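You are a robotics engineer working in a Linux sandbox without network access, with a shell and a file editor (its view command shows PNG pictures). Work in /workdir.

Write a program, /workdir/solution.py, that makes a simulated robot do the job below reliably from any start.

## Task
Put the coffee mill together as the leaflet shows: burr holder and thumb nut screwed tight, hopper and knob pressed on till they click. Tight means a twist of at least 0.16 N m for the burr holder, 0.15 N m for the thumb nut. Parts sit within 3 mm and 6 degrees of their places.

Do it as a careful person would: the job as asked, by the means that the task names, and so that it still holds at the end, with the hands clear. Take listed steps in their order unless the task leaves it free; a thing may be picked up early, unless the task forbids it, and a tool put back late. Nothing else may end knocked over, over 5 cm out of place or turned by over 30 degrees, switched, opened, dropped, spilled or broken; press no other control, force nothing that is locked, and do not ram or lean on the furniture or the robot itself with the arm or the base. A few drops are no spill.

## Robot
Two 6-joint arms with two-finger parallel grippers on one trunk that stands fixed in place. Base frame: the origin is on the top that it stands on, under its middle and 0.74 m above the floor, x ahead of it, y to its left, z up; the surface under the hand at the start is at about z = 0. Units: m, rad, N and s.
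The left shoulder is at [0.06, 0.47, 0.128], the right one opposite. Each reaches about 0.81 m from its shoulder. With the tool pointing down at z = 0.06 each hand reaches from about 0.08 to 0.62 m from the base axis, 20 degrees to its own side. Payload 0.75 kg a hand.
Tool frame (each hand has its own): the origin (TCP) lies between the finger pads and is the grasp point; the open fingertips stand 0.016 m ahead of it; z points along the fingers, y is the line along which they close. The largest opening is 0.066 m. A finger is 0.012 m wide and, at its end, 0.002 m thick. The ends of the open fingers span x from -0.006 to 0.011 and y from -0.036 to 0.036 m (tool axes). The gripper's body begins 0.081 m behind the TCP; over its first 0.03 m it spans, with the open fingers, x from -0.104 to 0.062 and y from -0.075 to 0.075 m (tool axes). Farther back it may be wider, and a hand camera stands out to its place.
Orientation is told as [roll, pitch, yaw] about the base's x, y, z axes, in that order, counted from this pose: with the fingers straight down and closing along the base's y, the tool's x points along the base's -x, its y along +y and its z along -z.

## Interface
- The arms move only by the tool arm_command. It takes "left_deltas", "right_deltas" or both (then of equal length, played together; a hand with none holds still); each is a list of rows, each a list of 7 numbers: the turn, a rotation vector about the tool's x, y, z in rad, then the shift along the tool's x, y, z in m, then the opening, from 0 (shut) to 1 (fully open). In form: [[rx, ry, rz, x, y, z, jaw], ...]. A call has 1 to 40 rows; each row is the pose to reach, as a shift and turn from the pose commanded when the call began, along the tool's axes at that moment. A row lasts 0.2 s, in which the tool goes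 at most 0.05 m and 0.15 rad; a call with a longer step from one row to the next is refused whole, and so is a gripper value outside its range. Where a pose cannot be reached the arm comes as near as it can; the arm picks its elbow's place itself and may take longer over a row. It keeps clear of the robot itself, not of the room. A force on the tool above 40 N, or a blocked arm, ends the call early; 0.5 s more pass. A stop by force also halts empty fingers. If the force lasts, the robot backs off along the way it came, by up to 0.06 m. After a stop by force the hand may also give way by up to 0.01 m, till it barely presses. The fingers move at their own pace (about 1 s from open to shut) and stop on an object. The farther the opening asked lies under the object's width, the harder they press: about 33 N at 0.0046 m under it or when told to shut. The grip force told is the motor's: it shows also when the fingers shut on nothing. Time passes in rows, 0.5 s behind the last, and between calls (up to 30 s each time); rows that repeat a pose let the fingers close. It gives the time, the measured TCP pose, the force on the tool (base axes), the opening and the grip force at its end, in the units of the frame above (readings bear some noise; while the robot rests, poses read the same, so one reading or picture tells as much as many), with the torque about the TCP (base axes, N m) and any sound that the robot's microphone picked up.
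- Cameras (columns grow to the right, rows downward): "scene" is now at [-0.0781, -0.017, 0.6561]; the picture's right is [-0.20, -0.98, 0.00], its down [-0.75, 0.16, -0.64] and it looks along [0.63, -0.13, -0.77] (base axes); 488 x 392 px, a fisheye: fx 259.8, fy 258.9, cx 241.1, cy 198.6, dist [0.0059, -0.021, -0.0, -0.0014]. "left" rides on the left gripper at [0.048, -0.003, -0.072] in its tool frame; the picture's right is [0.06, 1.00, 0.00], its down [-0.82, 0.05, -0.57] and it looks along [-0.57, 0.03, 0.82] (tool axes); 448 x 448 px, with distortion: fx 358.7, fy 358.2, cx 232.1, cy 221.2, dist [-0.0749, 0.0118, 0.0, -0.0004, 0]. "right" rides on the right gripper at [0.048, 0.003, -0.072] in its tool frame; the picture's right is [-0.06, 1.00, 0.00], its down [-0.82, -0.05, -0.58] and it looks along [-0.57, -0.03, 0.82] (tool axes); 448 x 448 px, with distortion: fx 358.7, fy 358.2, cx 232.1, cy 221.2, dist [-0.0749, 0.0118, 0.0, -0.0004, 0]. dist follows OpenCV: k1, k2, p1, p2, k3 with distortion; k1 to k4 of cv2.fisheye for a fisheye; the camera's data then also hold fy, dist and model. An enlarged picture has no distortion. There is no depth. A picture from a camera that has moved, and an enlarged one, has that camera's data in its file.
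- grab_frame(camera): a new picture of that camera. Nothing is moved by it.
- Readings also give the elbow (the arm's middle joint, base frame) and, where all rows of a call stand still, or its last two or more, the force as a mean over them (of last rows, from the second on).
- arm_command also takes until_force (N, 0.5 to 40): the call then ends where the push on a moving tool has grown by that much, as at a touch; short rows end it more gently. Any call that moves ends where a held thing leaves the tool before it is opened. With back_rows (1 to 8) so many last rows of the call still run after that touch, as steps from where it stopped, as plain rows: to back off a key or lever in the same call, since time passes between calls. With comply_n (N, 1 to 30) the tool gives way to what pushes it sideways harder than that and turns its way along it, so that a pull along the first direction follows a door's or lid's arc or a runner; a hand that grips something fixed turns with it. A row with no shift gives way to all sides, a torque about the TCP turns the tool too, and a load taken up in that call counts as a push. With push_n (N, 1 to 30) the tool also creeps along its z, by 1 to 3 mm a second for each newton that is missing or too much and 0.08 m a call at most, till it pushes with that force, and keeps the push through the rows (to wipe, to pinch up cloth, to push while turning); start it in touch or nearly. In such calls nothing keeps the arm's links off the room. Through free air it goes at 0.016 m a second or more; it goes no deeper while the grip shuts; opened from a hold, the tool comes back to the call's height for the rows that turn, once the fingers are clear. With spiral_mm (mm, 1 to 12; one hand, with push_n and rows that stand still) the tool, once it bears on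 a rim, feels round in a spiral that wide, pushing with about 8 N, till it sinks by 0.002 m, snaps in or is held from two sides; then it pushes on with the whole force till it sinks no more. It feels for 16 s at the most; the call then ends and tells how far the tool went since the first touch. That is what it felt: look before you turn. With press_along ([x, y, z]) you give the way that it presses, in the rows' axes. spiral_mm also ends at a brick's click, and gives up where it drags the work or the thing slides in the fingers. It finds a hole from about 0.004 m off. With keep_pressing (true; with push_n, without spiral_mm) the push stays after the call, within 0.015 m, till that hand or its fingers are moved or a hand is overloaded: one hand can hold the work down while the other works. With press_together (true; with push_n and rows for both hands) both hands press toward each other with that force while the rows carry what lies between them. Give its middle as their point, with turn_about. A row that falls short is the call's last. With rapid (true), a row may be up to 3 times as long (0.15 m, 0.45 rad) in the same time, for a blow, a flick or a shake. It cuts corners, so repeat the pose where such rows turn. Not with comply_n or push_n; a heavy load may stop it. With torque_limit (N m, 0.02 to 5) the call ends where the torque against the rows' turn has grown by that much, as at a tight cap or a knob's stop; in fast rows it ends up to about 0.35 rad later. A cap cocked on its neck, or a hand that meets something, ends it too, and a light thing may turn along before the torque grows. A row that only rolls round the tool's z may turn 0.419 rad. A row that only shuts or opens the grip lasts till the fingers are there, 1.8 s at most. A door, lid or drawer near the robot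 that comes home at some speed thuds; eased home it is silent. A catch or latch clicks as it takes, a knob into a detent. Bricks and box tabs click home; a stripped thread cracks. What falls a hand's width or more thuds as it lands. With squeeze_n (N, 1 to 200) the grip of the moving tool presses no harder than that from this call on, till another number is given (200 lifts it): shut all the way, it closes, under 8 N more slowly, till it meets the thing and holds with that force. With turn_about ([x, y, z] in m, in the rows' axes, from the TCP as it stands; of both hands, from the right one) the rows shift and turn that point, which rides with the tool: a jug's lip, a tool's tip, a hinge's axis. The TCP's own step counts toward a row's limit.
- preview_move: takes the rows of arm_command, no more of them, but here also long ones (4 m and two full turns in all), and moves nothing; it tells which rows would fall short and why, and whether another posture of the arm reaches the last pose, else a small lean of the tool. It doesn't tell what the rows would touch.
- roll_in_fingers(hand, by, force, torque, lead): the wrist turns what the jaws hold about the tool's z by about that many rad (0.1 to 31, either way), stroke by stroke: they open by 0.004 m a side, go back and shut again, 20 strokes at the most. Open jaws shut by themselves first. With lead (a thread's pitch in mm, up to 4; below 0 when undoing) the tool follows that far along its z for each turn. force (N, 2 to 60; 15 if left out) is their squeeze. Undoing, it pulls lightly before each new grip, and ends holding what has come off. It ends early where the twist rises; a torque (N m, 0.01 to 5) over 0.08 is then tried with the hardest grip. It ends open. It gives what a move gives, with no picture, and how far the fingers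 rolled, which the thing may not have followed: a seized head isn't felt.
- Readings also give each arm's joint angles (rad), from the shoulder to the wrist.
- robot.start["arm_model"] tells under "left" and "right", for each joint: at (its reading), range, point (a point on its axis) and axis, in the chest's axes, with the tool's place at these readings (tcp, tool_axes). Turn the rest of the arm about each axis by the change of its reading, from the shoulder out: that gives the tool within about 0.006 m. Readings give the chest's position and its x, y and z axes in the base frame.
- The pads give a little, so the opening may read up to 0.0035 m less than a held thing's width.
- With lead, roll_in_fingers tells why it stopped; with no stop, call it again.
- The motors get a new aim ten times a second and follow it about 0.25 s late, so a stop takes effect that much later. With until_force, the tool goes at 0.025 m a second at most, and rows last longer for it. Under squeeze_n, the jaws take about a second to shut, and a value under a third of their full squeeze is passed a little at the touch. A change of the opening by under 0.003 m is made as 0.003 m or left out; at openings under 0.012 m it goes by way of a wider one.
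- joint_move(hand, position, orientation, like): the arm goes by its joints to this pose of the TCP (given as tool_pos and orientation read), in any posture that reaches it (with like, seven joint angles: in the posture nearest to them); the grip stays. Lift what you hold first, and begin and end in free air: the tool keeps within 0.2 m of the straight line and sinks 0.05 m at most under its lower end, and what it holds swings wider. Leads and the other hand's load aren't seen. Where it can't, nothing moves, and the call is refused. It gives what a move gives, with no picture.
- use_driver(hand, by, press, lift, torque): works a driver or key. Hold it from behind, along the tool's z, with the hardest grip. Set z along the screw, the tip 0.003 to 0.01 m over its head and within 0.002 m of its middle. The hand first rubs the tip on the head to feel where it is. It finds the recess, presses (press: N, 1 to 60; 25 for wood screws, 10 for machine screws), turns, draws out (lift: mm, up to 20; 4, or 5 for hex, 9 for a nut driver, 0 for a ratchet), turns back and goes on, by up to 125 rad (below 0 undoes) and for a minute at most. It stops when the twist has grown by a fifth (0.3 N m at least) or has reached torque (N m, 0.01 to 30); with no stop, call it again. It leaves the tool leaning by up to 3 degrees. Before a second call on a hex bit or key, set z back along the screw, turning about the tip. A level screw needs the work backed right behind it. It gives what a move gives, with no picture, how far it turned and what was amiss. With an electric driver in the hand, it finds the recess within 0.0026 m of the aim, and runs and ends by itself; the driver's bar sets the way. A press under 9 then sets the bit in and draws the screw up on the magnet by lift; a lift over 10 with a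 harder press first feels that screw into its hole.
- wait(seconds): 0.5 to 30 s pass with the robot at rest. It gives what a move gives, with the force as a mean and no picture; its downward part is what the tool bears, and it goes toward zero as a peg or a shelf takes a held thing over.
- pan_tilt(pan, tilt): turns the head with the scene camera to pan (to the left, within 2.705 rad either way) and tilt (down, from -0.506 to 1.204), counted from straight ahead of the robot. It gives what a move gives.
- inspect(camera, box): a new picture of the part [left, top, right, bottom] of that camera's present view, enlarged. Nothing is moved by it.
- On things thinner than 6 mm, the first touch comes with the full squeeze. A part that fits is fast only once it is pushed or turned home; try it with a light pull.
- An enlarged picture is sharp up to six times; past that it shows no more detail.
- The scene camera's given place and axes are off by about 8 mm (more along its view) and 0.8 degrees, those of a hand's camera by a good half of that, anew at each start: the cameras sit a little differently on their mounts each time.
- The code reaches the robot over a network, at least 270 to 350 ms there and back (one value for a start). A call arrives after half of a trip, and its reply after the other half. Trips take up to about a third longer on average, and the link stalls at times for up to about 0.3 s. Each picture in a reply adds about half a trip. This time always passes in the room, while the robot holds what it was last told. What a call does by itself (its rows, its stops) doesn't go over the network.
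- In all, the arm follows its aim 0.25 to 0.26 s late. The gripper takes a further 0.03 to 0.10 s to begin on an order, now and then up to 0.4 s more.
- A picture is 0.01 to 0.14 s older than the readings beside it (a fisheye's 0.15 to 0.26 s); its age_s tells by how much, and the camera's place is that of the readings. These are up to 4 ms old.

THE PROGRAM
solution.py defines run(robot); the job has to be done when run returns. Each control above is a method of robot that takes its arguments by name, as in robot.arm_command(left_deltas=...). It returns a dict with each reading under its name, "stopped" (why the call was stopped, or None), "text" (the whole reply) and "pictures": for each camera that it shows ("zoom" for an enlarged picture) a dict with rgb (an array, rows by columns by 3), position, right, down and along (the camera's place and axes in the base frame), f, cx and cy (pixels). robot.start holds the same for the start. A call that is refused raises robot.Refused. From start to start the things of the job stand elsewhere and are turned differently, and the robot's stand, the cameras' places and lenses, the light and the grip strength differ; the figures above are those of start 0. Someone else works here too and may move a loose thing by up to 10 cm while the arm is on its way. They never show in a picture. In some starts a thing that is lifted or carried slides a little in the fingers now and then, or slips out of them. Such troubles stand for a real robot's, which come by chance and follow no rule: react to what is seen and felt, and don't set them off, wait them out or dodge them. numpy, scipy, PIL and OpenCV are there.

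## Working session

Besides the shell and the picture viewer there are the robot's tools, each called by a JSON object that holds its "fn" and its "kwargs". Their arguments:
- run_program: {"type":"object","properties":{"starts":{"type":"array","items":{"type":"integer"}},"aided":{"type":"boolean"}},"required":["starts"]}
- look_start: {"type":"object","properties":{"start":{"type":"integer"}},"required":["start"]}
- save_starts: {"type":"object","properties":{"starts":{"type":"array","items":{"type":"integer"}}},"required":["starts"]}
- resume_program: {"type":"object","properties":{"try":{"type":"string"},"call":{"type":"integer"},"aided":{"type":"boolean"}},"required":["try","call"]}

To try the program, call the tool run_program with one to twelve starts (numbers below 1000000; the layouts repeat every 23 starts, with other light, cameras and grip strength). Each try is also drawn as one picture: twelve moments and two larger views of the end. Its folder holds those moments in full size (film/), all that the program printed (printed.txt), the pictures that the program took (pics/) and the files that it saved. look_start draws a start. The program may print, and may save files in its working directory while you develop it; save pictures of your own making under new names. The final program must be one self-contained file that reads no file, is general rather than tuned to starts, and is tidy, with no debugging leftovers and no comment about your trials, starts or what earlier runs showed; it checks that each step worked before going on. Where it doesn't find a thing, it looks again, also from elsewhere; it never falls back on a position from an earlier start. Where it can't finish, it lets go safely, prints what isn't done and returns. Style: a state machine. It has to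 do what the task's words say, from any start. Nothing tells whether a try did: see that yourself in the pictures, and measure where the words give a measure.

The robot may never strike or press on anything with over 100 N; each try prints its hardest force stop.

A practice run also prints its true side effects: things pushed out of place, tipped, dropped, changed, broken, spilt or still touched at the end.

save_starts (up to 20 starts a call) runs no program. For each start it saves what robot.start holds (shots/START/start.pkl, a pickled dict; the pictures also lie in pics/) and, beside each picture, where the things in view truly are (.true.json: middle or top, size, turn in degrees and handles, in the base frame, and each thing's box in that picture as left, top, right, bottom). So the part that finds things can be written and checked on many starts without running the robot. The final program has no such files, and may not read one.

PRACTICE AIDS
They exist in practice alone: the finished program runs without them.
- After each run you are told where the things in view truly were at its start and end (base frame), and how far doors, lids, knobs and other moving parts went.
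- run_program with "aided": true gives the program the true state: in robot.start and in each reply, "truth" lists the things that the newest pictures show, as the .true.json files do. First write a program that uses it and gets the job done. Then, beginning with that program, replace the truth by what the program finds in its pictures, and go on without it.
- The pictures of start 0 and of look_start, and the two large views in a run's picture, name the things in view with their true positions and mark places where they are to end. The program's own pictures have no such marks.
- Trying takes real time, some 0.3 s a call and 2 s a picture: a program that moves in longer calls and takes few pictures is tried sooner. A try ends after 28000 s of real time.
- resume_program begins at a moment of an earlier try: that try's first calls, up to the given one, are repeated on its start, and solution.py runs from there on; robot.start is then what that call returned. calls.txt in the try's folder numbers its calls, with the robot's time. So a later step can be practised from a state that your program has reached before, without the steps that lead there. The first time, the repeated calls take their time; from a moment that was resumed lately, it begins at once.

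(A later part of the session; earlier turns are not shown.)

```bash
cd /workdir; cat src/00*.py src/10_geometry.py src/20_shapes.py
```

```text
from itertools import combinations

import cv2
import numpy as np
from scipy.spatial import ConvexHull, cKDTree
from scipy.spatial.transform import Rotation

MM = 1e-3
DEG = np.pi / 180
UP = np.array([0.0, 0.0, 1.0])
FINGERS_DOWN = np.diag([-1.0, 1.0, -1.0])


class Trouble(Exception):
    """A step did not work out."""


# ---------------------------------------------------------------- geometry

def unit(v):
    v = np.asarray(v, float)
    return v / np.maximum(np.linalg.norm(v, axis=-1, keepdims=True), 1e-12)


def turn(vector):
    return Rotation.from_rotvec(np.asarray(vector, float)).as_matrix()


def turn_vector(R):
    return Rotation.from_matrix(R).as_rotvec()


def about_z(angle):
    return turn([0, 0, angle])


def wrap(angle, period=2 * np.pi):
    return (angle + period / 2) % period - period / 2


def bearing(v):
    return np.arctan2(v[1], v[0])


def level(angle):
    return np.array([np.cos(angle), np.sin(angle), 0.0])


def between(p, q, step):
    return np.linspace(p, q, int(np.linalg.norm(q - p) / step) + 2)


def turn_between(a, b):
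    axis = np.cross(a, b)
    return turn(unit(axis) * np.arctan2(np.linalg.norm(axis), np.dot(a, b)))


class Pose:
    def __init__(self, R=np.eye(3), p=(0, 0, 0)):
        self.R, self.p = np.array(R, float), np.array(p, float)

    def __matmul__(self, other):
        return Pose(self.R @ other.R, self.world(other.p))

    def inverse(self):
        return Pose(self.R.T, -self.p @ self.R)

    def world(self, points):
        return np.asarray(points) @ self.R.T + self.p

    def local(self, points):
        return (np.asarray(points) - self.p) @ self.R

    def shifted(self, by):
        return Pose(self.R, self.p + by)

    def towards(self, other, share):
        return Pose(turn(share * turn_vector(other.R @ self.R.T)) @ self.R, self.p + share * (other.p - self.p))

    def upright(self):
        return Pose(turn_between(self.axis, UP) @ self.R, self.p)

    @property
    def axis(self):
        return self.R[:, 2]

    @property
    def yaw(self):
        return bearing(self.R[:, 0])

    @property
    def lean(self):
        return np.arccos(np.clip(self.R[2, 2], -1, 1))


def hand_pose(point, yaw, pitch=0.0):
    """Fingers down, or raised by pitch towards yaw; the camera is on the side opposite to yaw."""
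    return Pose(about_z(yaw) @ turn([0, -pitch, 0]) @ FINGERS_DOWN, point)


# ------------------------------------------------- shapes (given in mm)

def circle(r, z, step):
    """Points on a level circle, and its tangents there."""
    a = np.linspace(0, 2 * np.pi, max(10, int(2 * np.pi * r / step)), endpoint=False)
    return np.c_[r * np.cos(a), r * np.sin(a), z + 0 * a], np.c_[-np.sin(a), np.cos(a), 0 * a]


class Shape:
    """A thing's edges, the solids that hide edges and a cloud of points on it, with z up from its foot."""

    def __init__(self):
        self.rings, self.cones, self.lines, self.faces, self.hulls = [], [], [], [], []
        self.cloud = np.zeros((0, 3))

    def lathe(self, profile, edges=(), x=0.0):
        """A turned body: its profile as (radius, height), and which corners show as edges."""
        profile, at = np.array(profile, float) * MM, np.array([x * MM, 0, 0])
        self.rings += [(at, *profile[i]) for i in edges]
        for a, b in zip(profile[:-1], profile[1:]):
            self.faces.append((at, *a, *b))
            if b[1] - a[1] > 2 * MM:
                self.cones.append((at, *a, *b))
            for r, z in between(a, b, 7 * MM):
                self.cloud = np.vstack([self.cloud, at + circle(r, z, 7 * MM)[0]])
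        return self

    def path(self, points):
        points = np.array(points, float) * MM
        self.lines += list(zip(points[:-1], points[1:]))
        return self

    def fourfold(self, points):
        """A path and its mirror images in x and y."""
        for signs in ((1, 1, 1), (1, -1, 1), (-1, 1, 1), (-1, -1, 1)):
            self.path(np.multiply(points, signs))
        return self

    def hull(self, points):
        points = np.array(points, float) * MM
        self.hulls.append(np.unique(ConvexHull(points).equations.round(7), axis=0))
        self.cloud = np.vstack([self.cloud] + [between(p, q, 10 * MM) for p, q in combinations(points, 2)])
        return self

    def box(self, xs, ys, zs, edges=True):
        self.hull([(x, y, z) for x in xs for y in ys for z in zs])
        if edges:
            corners = [(xs[0], ys[0]), (xs[1], ys[0]), (xs[1], ys[1]), (xs[0], ys[1])]
            for z in zs:
                self.path([(*c, z) for c in corners + corners[:1]])
            for c in corners:
                self.path([(*c, z) for z in zs])
        return self

    def outline(self, eye, step):
        """Points along the edges as seen from eye, and their tangents."""
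        points, tangents, lines = [np.zeros((0, 3))], [np.zeros((0, 3))], list(self.lines)
        for at, r, z in self.rings:
            ring, along = circle(r, z, step)
            points.append(at + ring)
            tangents.append(along)
        for at, r0, z0, r1, z1 in self.cones:
            d = eye - at
            c = (r0 + (r1 - r0) * (d[2] - z0) / (z1 - z0)) / max(np.hypot(d[0], d[1]), 1e-9)
            if abs(c) < 0.95:
                for a in bearing(d) + np.array([-1, 1]) * np.arccos(c):
                    lines.append((at + r0 * level(a) + z0 * UP, at + r1 * level(a) + z1 * UP))
        for p, q in lines:
            n = max(1, int(np.linalg.norm(q - p) / step))
            points.append(p + np.outer((np.arange(n) + 0.5) / n, q - p))
            tangents.append(np.tile(unit(q - p), (n, 1)))
        return np.vstack(points), np.vstack(tangents)

    def hides(self, points, eye):
        """Which of the points this shape hides from eye."""
        far = np.linalg.norm(eye - points, axis=1)
        rays = (eye - points) / far[:, None]
        hidden, near, skin = np.zeros(len(points), bool), 0.5 * MM, 0.03 * MM
        with np.errstate(all='ignore'):
            for at, r0, z0, r1, z1 in self.faces:
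                (x, y, z), (dx, dy, dz) = (points - at).T, rays.T
                if abs(z1 - z0) < 1e-6:
                    t = (z0 - z) / dz
                    r = np.hypot(x + t * dx, y + t * dy)
                    hidden |= (t > near) & (t < far) & (r > min(r0, r1)) & (r < max(r0, r1))
                    continue
                slope = (r1 - r0) / (z1 - z0)
                r, dr = r0 + slope * (z - z0) - np.sign(z1 - z0) * skin, slope * dz
                a, b, c = dx * dx + dy * dy - dr * dr, x * dx + y * dy - r * dr, x * x + y * y - r * r
                root = np.sqrt(b * b - a * c)
                for t in ((-b - root) / a, (-b + root) / a):
                    hidden |= (t > near) & (t < far) & (z + t * dz > min(z0, z1)) & (z + t * dz < max(z0, z1))
            for planes in self.hulls:
                slope = rays @ planes[:, :3].T
                t = -(points @ planes[:, :3].T + planes[:, 3] + skin) / slope
                enter, leave = np.where(slope < 0, t, -np.inf).max(1), np.where(slope >= 0, t, np.inf).min(1)
                hidden |= (leave > enter) & (leave > 0) & (enter < far)
        return hidden


def hand_shape(opening):
    """The gripper in its tool frame; the edges are those that its own camera sees."""
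    shape = Shape().box((-25, 25), (-75, 75), (-115, -81), edges=False)
    shape.box((-104, 62), (-25, 25), (-115, -81), edges=False)
    for side in (-1, 1):
        def at(x, y, z):
            return x, side * (opening / MM / 2 + y), z
        shape.path([at(7.91, -0.07, 16), at(-1.91, -0.07, 16), at(-23.69, 5.99, -44)])
        shape.path([at(7.91, 2.13, 16), at(13.97, 15.01, -14)])
        shape.hull([at(x, y, 16.3) for x in (-2.2, 8.2) for y in (-0.3, 2.4)]
                   + [at(x, y, -60) for x in (-30, 24) for y in (7, 36)])
        shape.hull([at(x, y, z) for x in (-30, 32) for y in (9, 60) for z in (-81, -46)])
    return shape


SHAPES = {
    'jar': Shape().lathe([(0, 0), (30, 0), (30, 7), (29.15, 7), (29.15, 58.7), (24.6, 58.7), (24.6, 72), (21.3, 72),
                          (21.3, 58.7), (0, 58.7)], edges=(1, 2, 4, 6, 7)),
    'holder': Shape().lathe([(0, 0), (28.7, 0), (28.7, 13), (29.05, 13), (29.05, 17), (24.65, 17), (24.65, 29),
                             (21.2, 29), (21.2, 17), (15.6, 17), (15.6, 14), (10.7, 14), (10.7, 17), (2.9, 17),
                             (2.9, 23.6), (0, 23.6)], edges=(1, 4, 6, 7, 9, 12))
    .fourfold([(24.26, 4.35, 17), (24.26, 4.35, 29), (20.84, 3.9, 29), (20.84, 3.9, 17)])
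    .fourfold([(4, 9.9, 17), (4, 14.9, 17)]),
    'spindle': Shape().lathe([(0, 0), (12.55, 0), (12.55, 6), (11.2, 6), (5.85, 18), (5.3, 18), (5.3, 57.9),
                              (0, 57.9)], edges=(1, 2, 4, 6))
    .box((-3.4, 3.4), (-3.4, 3.4), (57.9, 70)).lathe([(2.9, 70), (2.9, 82), (1.9, 83), (0, 83)], edges=(2,)),
    'ring': Shape().lathe([(12.5, 0), (18.5, 0), (19.5, 2), (19.5, 22), (13.6, 22), (9.05, 14.8), (12.5, 0)],
                          edges=(1, 3, 4, 5))
    .fourfold([(19.2, 3.3, 11.1), (23.75, 3.3, 11.1), (23.75, 3.3, 3), (23.75, 1.75, 0), (23.75, 0, 0)])
    .fourfold([(23.75, 3.3, 11.1), (23.75, 0, 11.1)])
    .box((19, 23.75), (-3.3, 3.3), (3, 11.1), edges=False).box((-23.75, -19), (-3.3, 3.3), (3, 11.1), edges=False),
    'hopper': Shape().lathe([(25.7, 0), (29.15, 0), (29.15, 50), (25.7, 50), (25.7, 0)], edges=(1, 2, 3))
    .lathe([(6.5, 42), (10.3, 42), (10.3, 50), (6.5, 50), (6.5, 42)], edges=(2, 3)),
    'crank': Shape().box((-9.5, 9.5), (-9.5, 9.5), (0, 12)).box((9.5, 70), (-5.25, 5.25), (0, 6))
    .fourfold([(0, 3.7, 12), (3.7, 3.7, 12), (3.7, 0, 12)])
    .lathe([(0, 0), (10.95, 0), (10.95, 6.2), (4.05, 6.2), (4.05, 25), (3.05, 26), (0, 26)], edges=(1, 2, 5), x=79.6),
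    'nut': Shape().lathe([(0, 0), (11.9, 0), (11.9, 14.2), (7.9, 18), (0, 18)], edges=(1, 2, 3)),
    'knob': Shape().lathe([(0, 0), (10, 0), (14, 20.5), (14, 28), (8.3, 33), (0, 33)], edges=(1, 2, 3, 4)),
}

cat: 'src/00*.py': No such file or directory
```

```bash
cd /workdir; cat src/30_belief.py
```

```text
# ------------------------------------------------- what is known of poses

def slack(across=0.0, along=0.0, lean=0.0, spin=0.0):
    """Standard deviations of a pose in mm and degrees, across and along its parent's z."""
    return np.array([across * MM, across * MM, along * MM, lean * DEG, lean * DEG, spin * DEG])


class Frame:
    """A pose in its parent's axes. The belief holds how far it may be off."""

    def __init__(self, belief, parent, local, doubt, shape=None):
        self.belief, self.shape, self.slot = belief, shape, belief.enrol(self)
        self.place(parent, local, doubt)

    def place(self, parent, local, doubt):
        self.parent, self.value = parent, local
        self.belief.cov[self.slot, :] = self.belief.cov[:, self.slot] = 0
        self.loosen(doubt)

    def attach(self, parent, doubt):
        self.place(parent, parent.pose().inverse() @ self.pose() if parent else self.pose(), doubt)

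    def loosen(self, doubt):
        self.belief.cov[self.slot, self.slot] += np.diag(np.square(doubt))

    def pose(self):
        return self.parent.pose() @ self.value if self.parent else self.value

    def nudge(self, step):
        self.value = Pose(turn(step[3:]) @ self.value.R, self.value.p + step[:3])

    def twists(self):
        axes = self.parent.pose().R if self.parent else np.eye(3)
        return np.block([[axes, np.cross(self.pose().p, axes.T).T], [np.zeros((3, 3)), axes]])

    def motion(self):
        """How the frame moves (shift at the base's origin, turn) with each unknown of the belief."""
        motion = self.parent.motion() if self.parent else np.zeros((6, len(self.belief.cov)))
        motion[:, self.slot] = self.twists()
        return motion


class Belief:
    """A Kalman filter over joint offsets, camera mounts and the poses of the parts."""

    def __init__(self):
        self.frames, self.cov = [], np.zeros((0, 0))

    def enrol(self, frame):
        self.frames.append(frame)
        self.cov = np.pad(self.cov, (0, 6))
        return slice(len(self.cov) - 6, len(self.cov))

    def snapshot(self):
        return [f.value for f in self.frames], self.cov.copy()

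    def restore(self, snapshot):
        for frame, value in zip(self.frames, snapshot[0]):
            frame.value = value
        self.cov = snapshot[1].copy()

    def step(self, information, pull, moved):
        """One Gauss-Newton step from the offset moved; gives the new offset and its covariance."""
        cov = np.linalg.solve(np.eye(len(self.cov)) + self.cov @ information, self.cov)
        offset = cov @ (pull + information @ moved)
        for frame in self.frames:
            frame.nudge((offset - moved)[frame.slot])
        return offset, (cov + cov.T) / 2

    def bodies(self):
        return [f for f in self.frames if f.shape is not None]


# ------------------------------------------------------------- pictures

FINEST_PIXEL = 0.2 * MM


class View:
    """One picture, taken by a camera whose pose is a frame of the belief."""

    def __init__(self, picture, camera, aim=np.eye(3)):
        self.camera, self.belief, self.aim = camera, camera.belief, Pose(aim)
        self.rgb = np.asarray(picture['rgb'])
        self.smooth = cv2.GaussianBlur(self.rgb.astype(np.float32), (0, 0), 0.8)
        self.focal = np.array([picture['f'], picture.get('fy', picture['f'])])
        self.centre = np.array([picture['cx'], picture['cy']])
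        self.dist = np.array(picture.get('dist', np.zeros(5)), float)
        self.fisheye = picture.get('model') == 'fisheye'
        self.size = np.array(self.rgb.shape[1::-1])
        self.grain = None

    def pose(self):
        return self.camera.pose() @ self.aim

    def project(self, points):
        k = self.dist
        if self.fisheye:
            r = np.maximum(np.hypot(points[:, 0], points[:, 1]), 1e-9)
            a = np.arctan2(r, points[:, 2])
            xy = points[:, :2] * (a * np.polyval([*k[3::-1], 1], a * a) / r)[:, None]
        else:
            xy = np.clip(points[:, :2] / np.maximum(points[:, 2:], 1e-4), -1.5, 1.5)
            (x, y), s = xy.T, (xy * xy).sum(1)
            xy = xy * (1 + k[0] * s + k[1] * s * s)[:, None] + np.c_[
                2 * k[2] * x * y + k[3] * (s + 2 * x * x), k[2] * (s + 2 * y * y) + 2 * k[3] * x * y]
        return xy * self.focal + self.centre

    def pixel(self, points):
        return self.project(self.pose().local(np.atleast_2d(points)))

    def on_level(self, pixels, z):
        """The points at height z that these pixels show."""
        goal = (np.atleast_2d(pixels) - self.centre) / self.focal
        rays = np.c_[goal, np.ones(len(goal))]
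        for _ in range(12):
            rays[:, :2] += goal - (self.project(rays) - self.centre) / self.focal
        pose = self.pose()
        rays = rays @ pose.R.T
        return pose.p + rays * ((z - pose.p[2]) / np.minimum(rays[:, 2:], -1e-3))

    def inside(self, pixels, margin=3):
        return np.all((pixels > margin) & (pixels < self.size - 1 - margin), axis=-1)

    def sample(self, pixels, image=None):
        pixels = pixels.astype(np.float32)
        return cv2.remap(self.smooth if image is None else image, pixels[..., 0], pixels[..., 1], cv2.INTER_LINEAR,
                         borderMode=cv2.BORDER_REPLICATE)

    def hidden(self, points, skip=None):
        eye, hidden = self.pose().p, np.zeros(len(points), bool)
        for body in self.belief.bodies():
            if body is not skip and not hidden.all():
                pose = body.pose()
                hidden[~hidden] = body.shape.hides(pose.local(points[~hidden]), pose.local(eye))
        return hidden

    def edges(self, body, spacing=4.0):
        """The body's visible edge points: in its own frame, as pixels, and their normals in the picture."""
        pose = body.pose()
        eye = pose.local(self.pose().p)
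        points, tangents = body.shape.outline(eye, spacing * np.linalg.norm(eye) / self.focal[0])
        keep = self.inside(self.pixel(pose.world(points)))
        if body is not self.camera.parent:
            keep[keep] = ~self.hidden(pose.world(points[keep]))
        points, tangents = points[keep], tangents[keep]
        pixels = self.pixel(pose.world(points))
        along = unit(self.pixel(pose.world(points + 1e-5 * tangents)) - pixels)
        return points, pixels, np.c_[-along[:, 1], along[:, 0]]

    def nearest_edges(self, pixels, normals, reach):
        """Along each normal: how far off the nearest clear edge lies, and how clear it is (0 to 1)."""
        s = np.arange(-np.ceil(reach) - 2, np.ceil(reach) + 2.1, 0.5)
        along = np.c_[normals[:, 1], -normals[:, 0]]
        strip = sum(self.sample((pixels + k * along)[:, None] + s[:, None] * normals[:, None]) for k in (-1.3, 0, 1.3))
        slope, s = np.linalg.norm(strip[:, 2:] - strip[:, :-2], axis=2), s[1:-1]
        contrast = slope / (np.linalg.norm(strip[:, 1:-1], axis=2) + 75)
        contrast[:, [0, -1]] = 0
        contrast[:, 1:-1] *= (slope[:, 1:-1] >= slope[:, :-2]) & (slope[:, 1:-1] > slope[:, 2:])
        merit = np.minimum(contrast, 0.06) * np.exp(-0.5 * (s / (0.7 * reach)) ** 2)
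        k, i = np.arange(len(pixels)), np.clip(merit.argmax(1), 1, len(s) - 2)
        a, b, c = slope[k, i - 1], slope[k, i], slope[k, i + 1]
        offset = s[i] + 0.5 * np.clip(0.5 * (a - c) / np.minimum(a - 2 * b + c, -1e-6), -1, 1)
        return offset, np.clip((contrast[k, i] - 0.012) / 0.035, 0, 1)

    def sensitivity(self, body, points, normals):
        """How each point moves along its normal in the picture with each unknown of the belief."""
        pose = self.pose()
        pixels = self.project(pose.local(points))
        d = np.stack([((self.project(pose.local(points + 1e-5 * e)) - pixels) * normals).sum(1) / 1e-5
                      for e in np.eye(3)], 1)
        return pixels, np.c_[d, np.cross(points, d)] @ (body.motion() - self.camera.motion())

    def fit(self, bodies, start=None, reaches=(4, 3, 2, 1.5), noise=1.6):
        """Corrects the belief till the bodies' edges lie on the picture's edges."""
        belief = self.belief
        moved, cov = np.zeros(len(belief.cov)) if start is None else start, belief.cov
        for reach in reaches:
            matches = []
            for body in bodies:
                points, pixels, normals = self.edges(body)
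                if len(points) >= 6:
                    offset, clear = self.nearest_edges(pixels, normals, reach)
                    matches.append((body, points, pixels + offset[:, None] * normals, normals, clear))
            for _ in range(3 if matches else 0):
                information, pull = 0, 0
                for body, points, goals, normals, clear in matches:
                    pixels, J = self.sensitivity(body, body.pose().world(points), normals)
                    miss = ((goals - pixels) * normals).sum(1)
                    weight = clear / (1 + (miss / (0.4 * reach)) ** 2) ** 2 / noise ** 2
                    information, pull = information + J.T @ (J * weight[:, None]), pull + J.T @ (weight * miss)
                moved, cov = belief.step(information, pull, moved)
        belief.cov = cov

    def agreement(self, body):
        """The share of the body's visible edges that the picture shows."""
        _, pixels, normals = self.edges(body)
        if len(pixels) < 10:
            return 0.0
        offset, clear = self.nearest_edges(pixels, normals, 2)
        return float(np.mean(np.minimum(2 * clear, 1) * (np.abs(offset) < 1.1)))

    def match_map(self, pixels, normals, radius):
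        """How well edges with these normals fit the picture, for each shift up to radius."""
        if self.grain is None:
            image = cv2.GaussianBlur(self.smooth, (0, 0), 0.7)
            gx, gy = cv2.Sobel(image, cv2.CV_32F, 1, 0) / 8, cv2.Sobel(image, cv2.CV_32F, 0, 1) / 8
            a, b = (gx * gx - gy * gy).sum(2), 2 * (gx * gy).sum(2)
            power = np.hypot(a, b) + 1e-9
            gain = np.tanh(np.sqrt(power) / (np.linalg.norm(image, axis=2) + 25) / 0.05) / power
            self.grain = [cv2.GaussianBlur(c * gain, (0, 0), 1.0) for c in (a, b)]
        a, b = (np.pad(c, radius) for c in self.grain)
        score = np.zeros((2 * radius + 1,) * 2, np.float32)
        for (u, v), (nx, ny) in zip(np.round(pixels).astype(int), normals):
            window = np.s_[v:v + 2 * radius + 1, u:u + 2 * radius + 1]
            score += np.float32(nx * nx - ny * ny) * a[window] + np.float32(2 * nx * ny) * b[window]
        return score / len(pixels)

    def seek(self, body, tries=4):
        """Searches the picture for the body as far as the belief leaves open; gives the agreement found."""
        belief, start = self.belief, self.belief.snapshot()
        points, pixels, normals = self.edges(body, 3.0)
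        if len(points) < 10:
            return 0.0
        middle = points.mean(0)

        def middle_sensitivity():
            return self.sensitivity(body, np.tile(body.pose().world(middle), (2, 1)), np.eye(2))

        # The outline shifts as a whole (searched by correlation) and deforms (searched mode by mode).
        shift = middle_sensitivity()[1]
        spread = shift @ belief.cov @ shift.T + np.eye(2)
        rest = belief.cov - belief.cov @ shift.T @ np.linalg.solve(spread, shift @ belief.cov)
        J = self.sensitivity(body, body.pose().world(points), normals)[1]
        values, vectors = np.linalg.eigh(rest)
        root = vectors * np.sqrt(np.maximum(values, 0))
        _, sizes, modes = np.linalg.svd(J @ root / np.sqrt(len(J)), full_matrices=False)
        counts = np.minimum((2.2 * sizes[:3] / 1.6 + 0.3).astype(int), (5, 3, 1)[:len(sizes)])
        grid = np.stack(np.meshgrid(*[np.linspace(-2.2, 2.2, 2 * n + 1) if n else [0.0] for n in counts]), -1)
        radius = int(np.clip(3.5 * np.sqrt(np.linalg.eigvalsh(spread)[-1]), 4, 130))
        shifts = np.stack(np.meshgrid(*[np.arange(-radius, radius + 1)] * 2), -1)
        unlikely = np.einsum('...i,ij,...j', shifts, np.linalg.inv(spread), shifts)
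        candidates = []
        for amounts in grid.reshape(-1, len(counts)):
            if amounts @ amounts > 7:
                continue
            step = root @ (amounts @ modes[:len(counts)])
            for frame in belief.frames:
                frame.nudge(step[frame.slot])
            _, pixels, normals = self.edges(body, 4.0)
            if len(pixels) >= 10:
                score = self.match_map(pixels, normals, radius) - 0.004 * (unlikely + amounts @ amounts)
                best = np.unravel_index(score.argmax(), score.shape)
                candidates.append((score[best], step, np.diag(middle_sensitivity()[0]) + shifts[best]))
            belief.restore(start)
        results = []
        for _, step, goal in sorted(candidates, key=lambda c: -c[0])[:tries]:
            for frame in belief.frames:
                frame.nudge(step[frame.slot])
            for _ in range(2):
                now, shift = middle_sensitivity()
                move = belief.cov @ shift.T @ np.linalg.solve(spread, goal - np.diag(now))
                for frame in belief.frames:
                    frame.nudge(move[frame.slot])
                step = step + move
            self.fit([body], start=step)
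            results.append((self.agreement(body), belief.snapshot()))
            belief.restore(start)
        if not results:
            return 0.0
        agreement, best = max(results, key=lambda r: r[0])
        belief.restore(best)
        return agreement


def picture_pose(picture):
    axes = np.c_[picture['right'], picture['down'], picture['along']]
    return Pose(Rotation.from_matrix(axes).as_matrix(), picture['position'])


class Camera(Frame):
    """A camera on its mount. carrier is what it rides on, as the robot reads it."""

    def __init__(self, belief, link, name, parent, carrier, picture, doubt):
        self.link, self.name, self.lens, self.carrier = link, name, picture, carrier
        self.nominal = carrier.inverse() @ picture_pose(picture)
        super().__init__(belief, parent, self.nominal, doubt)

    def look(self, points=None, margin=0.0):
        """A new picture; with points, enlarged to show them and a margin (m) around."""
        if points is not None:
            whole = View(self.lens, self)
            pixels, depth = whole.pixel(points), np.linalg.norm(points - self.pose().p, axis=1).min()
            scale = whole.focal[0] / depth
            share = max(*((np.ptp(pixels, axis=0) + 2 * margin * scale) / whole.size), scale * FINEST_PIXEL, 1 / 6)
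            if share < 0.8:
                half = share * whole.size / 2
                middle = np.clip((pixels.min(0) + pixels.max(0)) / 2, half, whole.size - half)
                box = [int(v) for v in (*(middle - half), *(middle + half))]
                picture = self.link.call('inspect', camera=self.name, box=box)['pictures']['zoom']
                aim = (self.carrier @ self.nominal).R.T @ picture_pose(picture).R
                return View(picture, self, aim if np.linalg.norm(turn_vector(aim)) > 0.7 * DEG else np.eye(3))
        return View(self.link.call('grab_frame', camera=self.name)['pictures'][self.name], self)
```

```bash
cd /workdir; cat src/40_arm.py; cat src/60_bench.py; cat dev/hooks.py dev/build.py
```

```text
# ------------------------------------------------------------------ arms

JOINTS = [0, 1, 3, 4, 5, 6]
FULL_OPENING = 0.066
TIP = 16 * MM
PLAY = slack(0.7, 0.9, 0.3, 0.3)
STRETCHED_ELBOW, STRAIGHT_WRIST = 0.33, 0.25
STIFFNESS = np.array([200, 225, 360, 50, 50, 12])


def read_pose(reply, side):
    angles = Rotation.from_euler('xyz', reply[side + '_orientation']).as_matrix()
    return Pose(angles @ FINGERS_DOWN, reply[side + '_tool_pos'])


class Arm(Frame):
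    """An arm. Its unknowns are the offsets of its joints; tool and camera hang on it as frames."""

    def __init__(self, belief, link, side):
        self.link, self.side, self.sign = link, side, 1 if side == 'left' else -1
        model, start = link.start['arm_model'][side], link.start
        chest = Pose(np.array(start['chest axes']).T, start['chest position'])
        self.zero = np.array(model['at'])[JOINTS]
        self.limits = np.array(model['range'])[JOINTS] + [0.06, -0.06]
        self.limits[2, 0] = STRETCHED_ELBOW
        self.axes = unit(np.array(model['axis'])[JOINTS] @ chest.R.T)
        self.pivots = chest.world(np.array(model['point'])[JOINTS])
        self.home = chest @ Pose(Rotation.from_matrix(np.array(model['tool_axes']).T).as_matrix(), model['tcp'])
        self.shoulder = self.pivots[1]
        super().__init__(belief, None, np.zeros(6), np.array([0.5, 0.6, 0.6, 1.4, 1.2, 3.0]) * DEG)
        self.read = self.aim = read_pose(start, side)
        self.q = self.solve(self.read, self.zero)
        self.trim = np.zeros((2, 6))
        self.jaw, self.width, self.load = 1.0, start[side + '_grip_width'], None
        self.tool = Frame(belief, self, Pose(), PLAY, hand_shape(self.width))
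        self.camera = Camera(belief, link, side, self.tool, self.read, start['pictures'][side], slack(4.5, 5, 0.3, 0.3))

    def chain(self, q):
        """The joints' axes, points on them, and the tool's pose at the angles q."""
        moved, axes, pivots = Pose(), [], []
        for axis, pivot, R in zip(self.axes, self.pivots, turn(self.axes * (q - self.zero)[:, None])):
            axes.append(moved.R @ axis)
            pivots.append(moved.world(pivot))
            moved = moved @ Pose(R, pivot - R @ pivot)
        return np.array(axes), np.array(pivots), moved @ self.home

    def solve(self, goal, q):
        """The angles nearest to q that give the pose, or None."""
        for _ in range(25):
            axes, pivots, pose = self.chain(q)
            miss = np.r_[goal.p - pose.p, 0.2 * turn_vector(goal.R @ pose.R.T)]
            if np.linalg.norm(miss) < 1e-6:
                return q
            J = np.vstack([np.cross(axes, pose.p - pivots).T, 0.2 * axes.T])
            step = np.linalg.solve(J.T @ J + 1e-6 * np.eye(6), J.T @ miss)
            q = q + step / max(1.0, np.abs(step).max() / 0.4)
        return None

    def pose(self):
        return self.chain(self.q + self.value)[2]

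    def tool_at(self, q):
        return self.chain(q + self.value)[2] @ self.tool.value

    def nudge(self, step):
        self.value = self.value + step

    def twists(self):
        axes, pivots, _ = self.chain(self.q + self.value)
        return np.vstack([np.cross(pivots, axes).T, axes.T])

    def update(self, reply):
        """Takes in new readings. What was known of the tool's play fades as the arm moves."""
        read, told = read_pose(reply, self.side), np.array(reply[self.side + '_joint angles'])[JOINTS]
        way = np.linalg.norm(read.p - self.read.p) / 0.15 + np.linalg.norm(turn_vector(read.R @ self.read.R.T)) / 1.5
        q = self.solve(read, told)
        self.read, self.camera.carrier, self.q = read, read, told if q is None else q
        kept = np.exp(-way - 0.03 * min(way / 0.005, 1))
        self.tool.value = Pose().towards(self.tool.value, kept)
        self.belief.cov[self.tool.slot, :] *= kept
        self.belief.cov[:, self.tool.slot] *= kept
        self.tool.loosen(PLAY * np.sqrt(1 - kept ** 2))
        width = reply[self.side + '_grip_width']
        if abs(width - self.width) > 0.2 * MM:
            self.width, self.tool.shape = width, hand_shape(width)

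    def angles_for(self, goal, near=None):
        """The joint readings at which the tool truly has this pose, or None where it is out of reach.

        The wrist bends down for a tool that points down, and up for a level one.
        """
        bend = 1 if goal.axis[2] < -0.4 else -1
        if near is None:
            waist = -self.sign * bearing(goal.p - 0.2 * goal.axis - self.shoulder)
            near = np.array([waist, 0.1, 1.4, 0, 1.6, 0] if bend > 0 else [waist, -0.2, 2.6, 0, -0.85, 0])
            axes, _, pose = self.chain(near)
            swung = turn_between(pose.axis, goal.axis) @ pose.R
            near[5] = turn_vector(goal.R @ swung.T) @ goal.axis * (axes[5] @ pose.axis)
        q = self.solve(goal @ self.tool.value.inverse(), near + self.value)
        if q is None:
            return None
        q = q - self.value
        fits = np.all((q > self.limits[:, 0]) & (q < self.limits[:, 1])) and bend * q[4] > STRAIGHT_WRIST
        return q if fits else None

    def is_level(self):
        return self.q[4] < 0

    def lag(self, q, heading):
        """How far the aim must lie off q against weight and friction, for joints that go this way (-1 to 1)."""
        _, pivots, pose = self.chain(q)
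        reach = np.linalg.norm((pose.p - 0.11 * pose.axis - pivots[1])[:2]) - 0.4
        sag = np.array([0, -20 - 60 * reach, -6.5, 0, 0, 0]) * 1e-3
        band = np.array([2.3, 16 + 36 * reach, 6.5, 2.8, 3.5, 3.2]) * 1e-3
        low, high = sag - band + self.trim[0], sag + band + self.trim[1]
        return (high + low) / 2 + heading * np.maximum(high - low, 0) / 2

    def strain(self, q, push):
        """How far the aim must lie off q for the tool to push down with this force."""
        axes, pivots, pose = self.chain(q)
        return np.cross(axes, pose.p - pivots) @ -UP * (push + min(push, 3.0)) / STIFFNESS

    def command(self, rows, aim, **options):
        """Sends rows that end at aim, and tells whether all of them ran."""
        reply = self.link.call('arm_command', **{self.side + '_deltas': [[*row, self.jaw] for row in rows]}, **options)
        self.aim = aim
        whole = not reply['stopped'] and 'out of reach' not in reply['text']
        if not whole:
            self.swing(self.q)
        if self.load and self.width < self.load.width - 4 * MM:
            lost, self.load = self.load, None
            lost.forget()
            raise Trouble(f'the {lost.name} has left the {self.side} hand')
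        return whole

    def rows(self, aims):
        rows, last = [], self.aim
        for aim in aims:
            n = int(max(np.linalg.norm(aim.p - last.p) / 0.048, np.linalg.norm(turn_vector(aim.R @ last.R.T)) / 0.145))
            for k in range(n + 1):
                step = self.aim.inverse() @ last.towards(aim, (k + 1) / (n + 1))
                rows.append([*turn_vector(step.R), *step.p])
            last = aim
        return rows

    def follow(self, path, push=None):
        """Goes through these joint angles, leading each joint against its friction, and comes to rest there.

        push is the downward force to hold; None says that the way is free, so that the friction can be learnt.
        """
        aims, heading, turned = [], np.zeros(6), self.q.copy()
        for i, q in enumerate(path):
            ahead = path[min(i + 1, len(path) - 1)] - turned
            heading = np.where(np.abs(ahead) > 0.6e-3, np.sign(ahead), heading)
            turned = np.where(np.abs(ahead) > 0.6e-3, q, turned)
            aims.append(self.chain(q + self.lag(q, heading) + self.strain(q, push or 0))[2])
        aims += [aims[-1]] * 2 + [self.chain(q + self.lag(q, 0) + self.strain(q, push or 0))[2]]
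        while aims:
            n = next((k for k in range(1, len(aims)) if np.linalg.norm(turn_vector(aims[k].R @ self.aim.R.T)) > 2.8),
                     len(aims))
            while n > 1 and len(self.rows(aims[:n])) > 40:
                n = min(n - 1, 36)
            if not self.command(self.rows(aims[:n]), aims[n - 1]):
                raise Trouble(f'the {self.side} arm was stopped on its way')
            aims = aims[n:]
        if push is None:
            self.trim[(heading > 0).astype(int), range(6)] += 0.7 * np.abs(heading) * np.clip(q - self.q, -6e-3, 6e-3)
            self.trim = np.clip(self.trim, -8e-3, 8e-3)

    def line(self, start, q, goal, step):
        """Joint angles along a straight way from the pose start (at q) to goal."""
        end = self.angles_for(goal)
        if end is None:
            raise Trouble(f'the {self.side} hand cannot reach {np.round(goal.p, 3)}')
        roll = (end[5] - q[5]) * (self.chain(q)[0][5] @ start.axis)
        unrolled = goal @ Pose(about_z(-roll))
        angle = np.linalg.norm(turn_vector(unrolled.R @ start.R.T)) + abs(roll)
        n = int(max(np.linalg.norm(goal.p - start.p) / step, angle / 0.12)) + 1
        path = []
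        for k in range(1, n + 1):
            guess = q + (end - q) / (n + 1 - k)
            found = self.angles_for(start.towards(unrolled, k / n) @ Pose(about_z(k / n * roll)), guess)
            q = guess if found is None else found
            path.append(q)
        return path

    def go(self, *goals, step=0.025, push=None):
        """Takes the tool along straight lines through these true poses."""
        path, start, q = [], self.tool.pose(), self.q
        for goal in goals:
            path += self.line(start, q, goal, step)
            start, q = goal, path[-1]
        if len(path) > 3:
            path[-1:] = [path[-2] + (path[-1] - path[-2]) * share for share in (0.65, 0.92, 1.0)]
        self.follow(path, push)

    def settle(self, goal, within=0.7 * MM):
        """Corrects the tool's pose till it is as near to goal as asked."""
        for _ in range(3):
            miss = goal.inverse() @ self.tool.pose()
            if np.linalg.norm(miss.p * [1, 1, 0.6]) < within and np.linalg.norm(turn_vector(miss.R)) < 0.7 * DEG:
                break
            self.go(goal)

    def press(self, force):
        """Stays where it is and pushes down with this force."""
        self.follow([self.q] * 2, force)

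    def roll(self, angle, rate=0.4, **options):
        """Turns the wrist alone, clockwise as seen from behind the hand; tells whether it went all the way."""
        rows = int(abs(angle) / rate) + 1
        for steps in np.array_split(np.full(rows, angle / rows), int(max(abs(angle) / 3.0, rows / 39)) + 1):
            turns = np.cumsum([*steps, 0])
            if not self.command([[0, 0, a, 0, 0, 0] for a in turns], self.aim @ Pose(about_z(turns[-1])), **options):
                return False
        return True

    def swing(self, q):
        """Goes by the joints to these angles. This also ties the aim to a known pose."""
        aim = self.chain(q + self.lag(q, 0))[2]
        self.link.call('joint_move', hand=self.side, position=list(aim.p), like=list(np.insert(q, 2, 0.0)),
                       orientation=list(Rotation.from_matrix(aim.R @ FINGERS_DOWN).as_euler('xyz')))
        self.aim = aim

    def open(self, opening):
        """Opens the fingers this wide; 0 shuts them with all their force."""
        self.jaw = float(np.clip(opening / FULL_OPENING, 0, 1))
        self.command([[0] * 6] * 2, self.aim)

    def twist(self):
        """The torque with which the held thing resists a clockwise turn."""
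        return self.link.reply[self.side + '_wrist_torque'][2]


class Link:
    """Passes calls to the robot, hands the readings to the arms and keeps what was heard."""

    def __init__(self, robot):
        self.robot, self.start, self.reply, self.arms, self.heard = robot, robot.start, robot.start, [], ''

    def call(self, name, **arguments):
        try:
            reply = getattr(self.robot, name)(**arguments)
        except self.robot.Refused as refusal:
            raise Trouble(f'{name} was refused: {refusal}') from None
        self.heard += f" {reply['heard']}" if reply.get('heard') else ''
        if 'left_tool_pos' in reply:
            self.reply = reply
            for arm in self.arms:
                arm.update(reply)
        return reply


# ------------------------------------------------------ handling the parts

TRAY_FLOOR = 4 * MM
HAND_CORNERS = np.array([(x, y, z) for z, xs, ys in ((16, (-3, 9), (0, 3)), (0, (-9, 12), (1, 10)),
                                                     (-20, (-16, 16), (3, 18)), (-46, (-30, 32), (6, 35, 60)))
                         for x in xs for y in ys]) * MM
BODY_CORNERS = np.array([(x, y, -81) for x, y in ((-104, -25), (-104, 25), (-60, 0), (-25, -75), (-25, 75), (25, -75),
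                                                  (25, 75), (62, -25), (62, 25))]) * MM


class Bench:
    """Two arms, the belief about the parts, and the ways to look at, take and carry them."""

    def __init__(self, robot):
        self.link, self.belief = Link(robot), Belief()
        self.arms = self.link.arms = [Arm(self.belief, self.link, side) for side in ('left', 'right')]
        self.parts = {name: Frame(self.belief, None, Pose(), slack()) for name in SHAPES}
        self.calibrated = set()

    def other(self, arm):
        return self.arms[arm is self.arms[0]]

    def nearest_arm(self, point):
        return min(self.arms, key=lambda arm: np.linalg.norm((point - arm.shoulder)[:2]))

    def within_reach(self, arm, pose):
        """The pose, drawn towards the arm's shoulder as far as it has to be."""
        inwards = level(bearing(arm.shoulder - pose.p))
        for back in np.arange(0, 0.2, 0.01):
            if arm.angles_for(pose.shifted((back + 0.005) * inwards - 0.01 * inwards)) is not None:
                return pose.shifted(back * inwards)
        raise Trouble(f'the {arm.side} hand cannot get near {np.round(pose.p, 3)}')

    def travel(self, arm, goal, height):
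        """Up to this height, across, and down to goal."""
        now = arm.tool.pose()
        corners = [self.within_reach(arm, pose.shifted((height - pose.p[2]) * UP))
                   for pose in (now, goal) if pose.p[2] < height - 0.005]
        arm.go(*corners, goal, step=0.035)

    def rest(self, arm, height=0.22):
        self.travel(arm, hand_pose((0.26, 0.3 * arm.sign, 0.22), -0.7 * arm.sign), height)

    def study(self, arm, names, margin=5 * MM, least=0.45):
        """Looks at these parts with the arm's camera and corrects the belief; gives the agreements."""
        bodies = [self.parts[name] for name in names]
        points = np.vstack([b.pose().world(b.shape.outline(b.pose().local(arm.camera.pose().p), 0.005)[0])
                            for b in bodies])
        view = arm.look(points, margin)
        scores = []
        for body in bodies:
            before = self.belief.snapshot()
            scores.append(view.seek(body))
            if scores[-1] < least:
                self.belief.restore(before)
        dev_view(self, view, arm, names, scores)  #DEV
        return scores

    def calibrate_camera(self, arm):
        """Finds where the camera sits on the hand, from the fingers in its picture."""
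        view, start, results = arm.look(), self.belief.snapshot(), []
        for depth in (0, 8 * MM, -8 * MM, 15 * MM, -15 * MM):
            arm.camera.nudge(np.r_[depth * arm.nominal.axis, 0, 0, 0])
            results.append((view.seek(arm.tool, tries=6), self.belief.snapshot()))
            self.belief.restore(start)
            if results[-1][0] > 0.93:
                break
        score, best = max(results, key=lambda r: r[0])
        self.belief.restore(best)
        dev_view(self, view, arm, ['hand'], [r[0] for r in results])  #DEV
        return score

    def looking_pose(self, arm, point, yaw, down, distance):
        """The tool's pose at which the camera looks at point, towards yaw and so far below the horizon."""
        tilt = np.arcsin(-arm.nominal.axis[0])
        R = hand_pose(point, yaw, np.pi / 2 - down - tilt).R
        return Pose(R, point - R @ arm.camera.value.world([0, 0, distance]))


from PIL import Image
import pickle, time, os, glob
np.set_printoptions(precision=2,suppress=True,linewidth=200)
NAMES={'coffee mill jar':'jar','burr holder':'holder','mill spindle':'spindle','ring burr':'ring','mill hopper':'hopper','mill crank':'crank','thumb nut':'nut','crank knob':'knob'}
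def truth_pose(t):
    p=np.array([*t['centre'][:2],t['foot_top_z'][0]]); R=about_z(t['yaw']*DEG)
    if t['name']=='mill crank': p=p-R[:,0]*0.0404
    return Pose(R,p)
def draw(view,bodies,scale=1):
    im=cv2.resize(view.rgb,None,fx=scale,fy=scale,interpolation=cv2.INTER_CUBIC)
    for b in bodies:
        _,uv,_=view.edges(b,max(2,7/scale))
        for u,v in (uv+0.5)*scale-0.5: cv2.circle(im,(int(round(u*4)),int(round(v*4))),3,(0,255,255),-1,cv2.LINE_AA,2)
    return Image.fromarray(im)
DEV=dict(calls=0,views=0)
def log(bench,*a):
    print(f"[{DEV['calls']:3d} {bench.link.reply['t']:6.1f}]",*a,flush=True)
def ps(p):
    return f"{np.round(p.p*1000,1).tolist()} lean {np.round(np.degrees(p.axis[:2]),1).tolist()} yaw {np.degrees(p.yaw):.1f}"
def dump_state(bench):
    rb=bench.link.robot; bench.link.robot=None
    try: return pickle.dumps(_plain(bench))
    finally: bench.link.robot=rb
class _P(pickle.Pickler):
    def persistent_id(self,o):
        if isinstance(o,type) and o.__name__ in globals() and globals()[o.__name__] is o: return ('c',o.__name__)
        if o is DEV.get('robot') and o is not None: return ('r',)
        if isinstance(o,Shape):
            for n,s in SHAPES.items():
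                if s is o: return ('s',n)
class _U(pickle.Unpickler):
    def persistent_load(self,i):
        return globals()[i[1]] if i[0]=='c' else SHAPES[i[1]] if i[0]=='s' else DEV.get('robot')
def save(o,name):
    with open(name,'wb') as f: _P(f).dump(o)
def load(name):
    with open(name,'rb') as f: return _U(f).load()
def checkpoint(bench,tag):
    save((bench,DEV['calls'],DEV['views']),f"cp_{DEV['calls']:04d}_{tag}.pkl"); log(bench,'CHECKPOINT',tag)
def dev_view(bench,view,arm,names,scores):
    DEV['views']+=1
    tag=f"v{DEV['views']:03d}_{arm.side[0] if arm else 's'}_{'-'.join(names)}"
    bodies=[arm.tool if n=='hand' else bench.parts[n] for n in names]
    draw(view,bodies).save(tag+'.jpg',quality=90)
    st=bench.link.start; rp=bench.link.reply
    bench.link.start=None; sm=view.smooth; gr=view.grain; view.smooth=view.grain=None
    lens=[a.lens for a in bench.arms]
    for a in bench.arms: a.lens={**a.lens,'rgb':None}
    bench.link.reply={k:v for k,v in rp.items() if k!='pictures'}
    save((bench,view),tag+'.pkl')
    for a,l in zip(bench.arms,lens): a.lens=l
    bench.link.start=st; bench.link.reply=rp; view.smooth=sm; view.grain=gr
    log(bench,tag,np.round(scores,2).tolist(),' | '.join(ps(b.value if b.parent is not None else b.pose()) for b in bodies if not(arm and b is arm.tool)))
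def load_view(name):
    b,v=load(name); v.smooth=cv2.GaussianBlur(v.rgb.astype(np.float32),(0,0),0.8); return b,v
_call=Link.call
def _counted(self,name,**kw):
    DEV['calls']+=1
    r=_call(self,name,**kw)
    if r.get('truth'):
        DEV.setdefault('truth',{}).update({NAMES[t['name']]:t for t in r['truth'] if t['name'] in NAMES})
    with open('replies.txt','a') as f: f.write(f"--- {DEV['calls']} {name} { {k:(v if 'deltas' not in k else len(v)) for k,v in kw.items()} }\n{r['text']}\n")
    if r.get('stopped'): print('      stopped:',r['stopped'])
    return r
Link.call=_counted
def aided_start(bench):
    rng=np.random.default_rng(0)
    for t in bench.link.start['truth']:
        if t['name'] in NAMES:
            n=NAMES[t['name']]; f=bench.parts[n]; f.shape=SHAPES[n]
            f.place(None,truth_pose(t).shifted([*rng.normal(0,.003,2),0]),slack(5,0.2,0.1,4 if n in('ring','crank','spindle','holder','hopper') else 0))
def resume(robot,run,call):
    DEV['robot']=robot
    b,DEV['calls'],DEV['views']=load(glob.glob(f'/workdir/runs/{run}_*/cp_{call:04d}_*.pkl')[0])
    b.link.robot=robot
    return b
def miss(b,arm,g,tag=''):
    t=arm.tool.pose(); log(b,'  miss',tag,arm.side,(t.p-g.p)*1000,np.degrees(turn_vector(t.R@g.R.T)),'F',b.link.reply[arm.side+'_wrist_force'])
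def feel(b,arm,tag=''):
    r=b.link.reply; s=arm.side; qa=arm.solve(arm.aim,arm.q)
    F=np.array(r.get(s+'_mean force',r[s+'_wrist_force'])); T=np.array(r[s+'_wrist_torque'])
    ax,pv,pose=arm.chain(arm.q); tau=np.cross(ax,pose.p-pv)@F+ax@T
    log(b,'  feel',tag,'F',F,'T',T,'lag',(qa-arm.q-arm.lag(arm.q,0))*1000,'tau',tau,'w',round(arm.width*1000,1),{k:v for k,v in r.items() if 'sound' in k or 'heard' in k})
def rel(b,a,c):
    return ps(b.parts[c].pose().inverse()@b.parts[a].pose())
def tr(*names):
    print('      truth',{n:(DEV['truth'][n]['centre'],DEV['truth'][n]['yaw'],DEV['truth'][n]['tilt'],DEV['truth'][n]['foot_top_z']) for n in names if n in DEV.get('truth',{})})
"""build.py [exp.py]  -> solution.py (dev build with hooks);  build.py final -> clean build"""
import sys,glob,re
final=len(sys.argv)>1 and sys.argv[1]=='final'
parts=[open(f).read() for f in sorted(glob.glob('/workdir/src/[0-9]*.py'))]
s=''.join(parts)
if final:
    s=''.join(l for l in s.splitlines(True) if '#DEV' not in l)
    s=re.sub(r'\n{4,}','\n\n\n',s).rstrip()+'\n'
else:
    s+='\n'+open('/workdir/dev/hooks.py').read()
    for a in sys.argv[1:]:
        s+='\n'+(open(a).read() if a.endswith('.py') else a+'\n')
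compile(s,'solution.py','exec')
open('/workdir/solution.py','w').write(s)
print(len(s.splitlines()),'lines')
```

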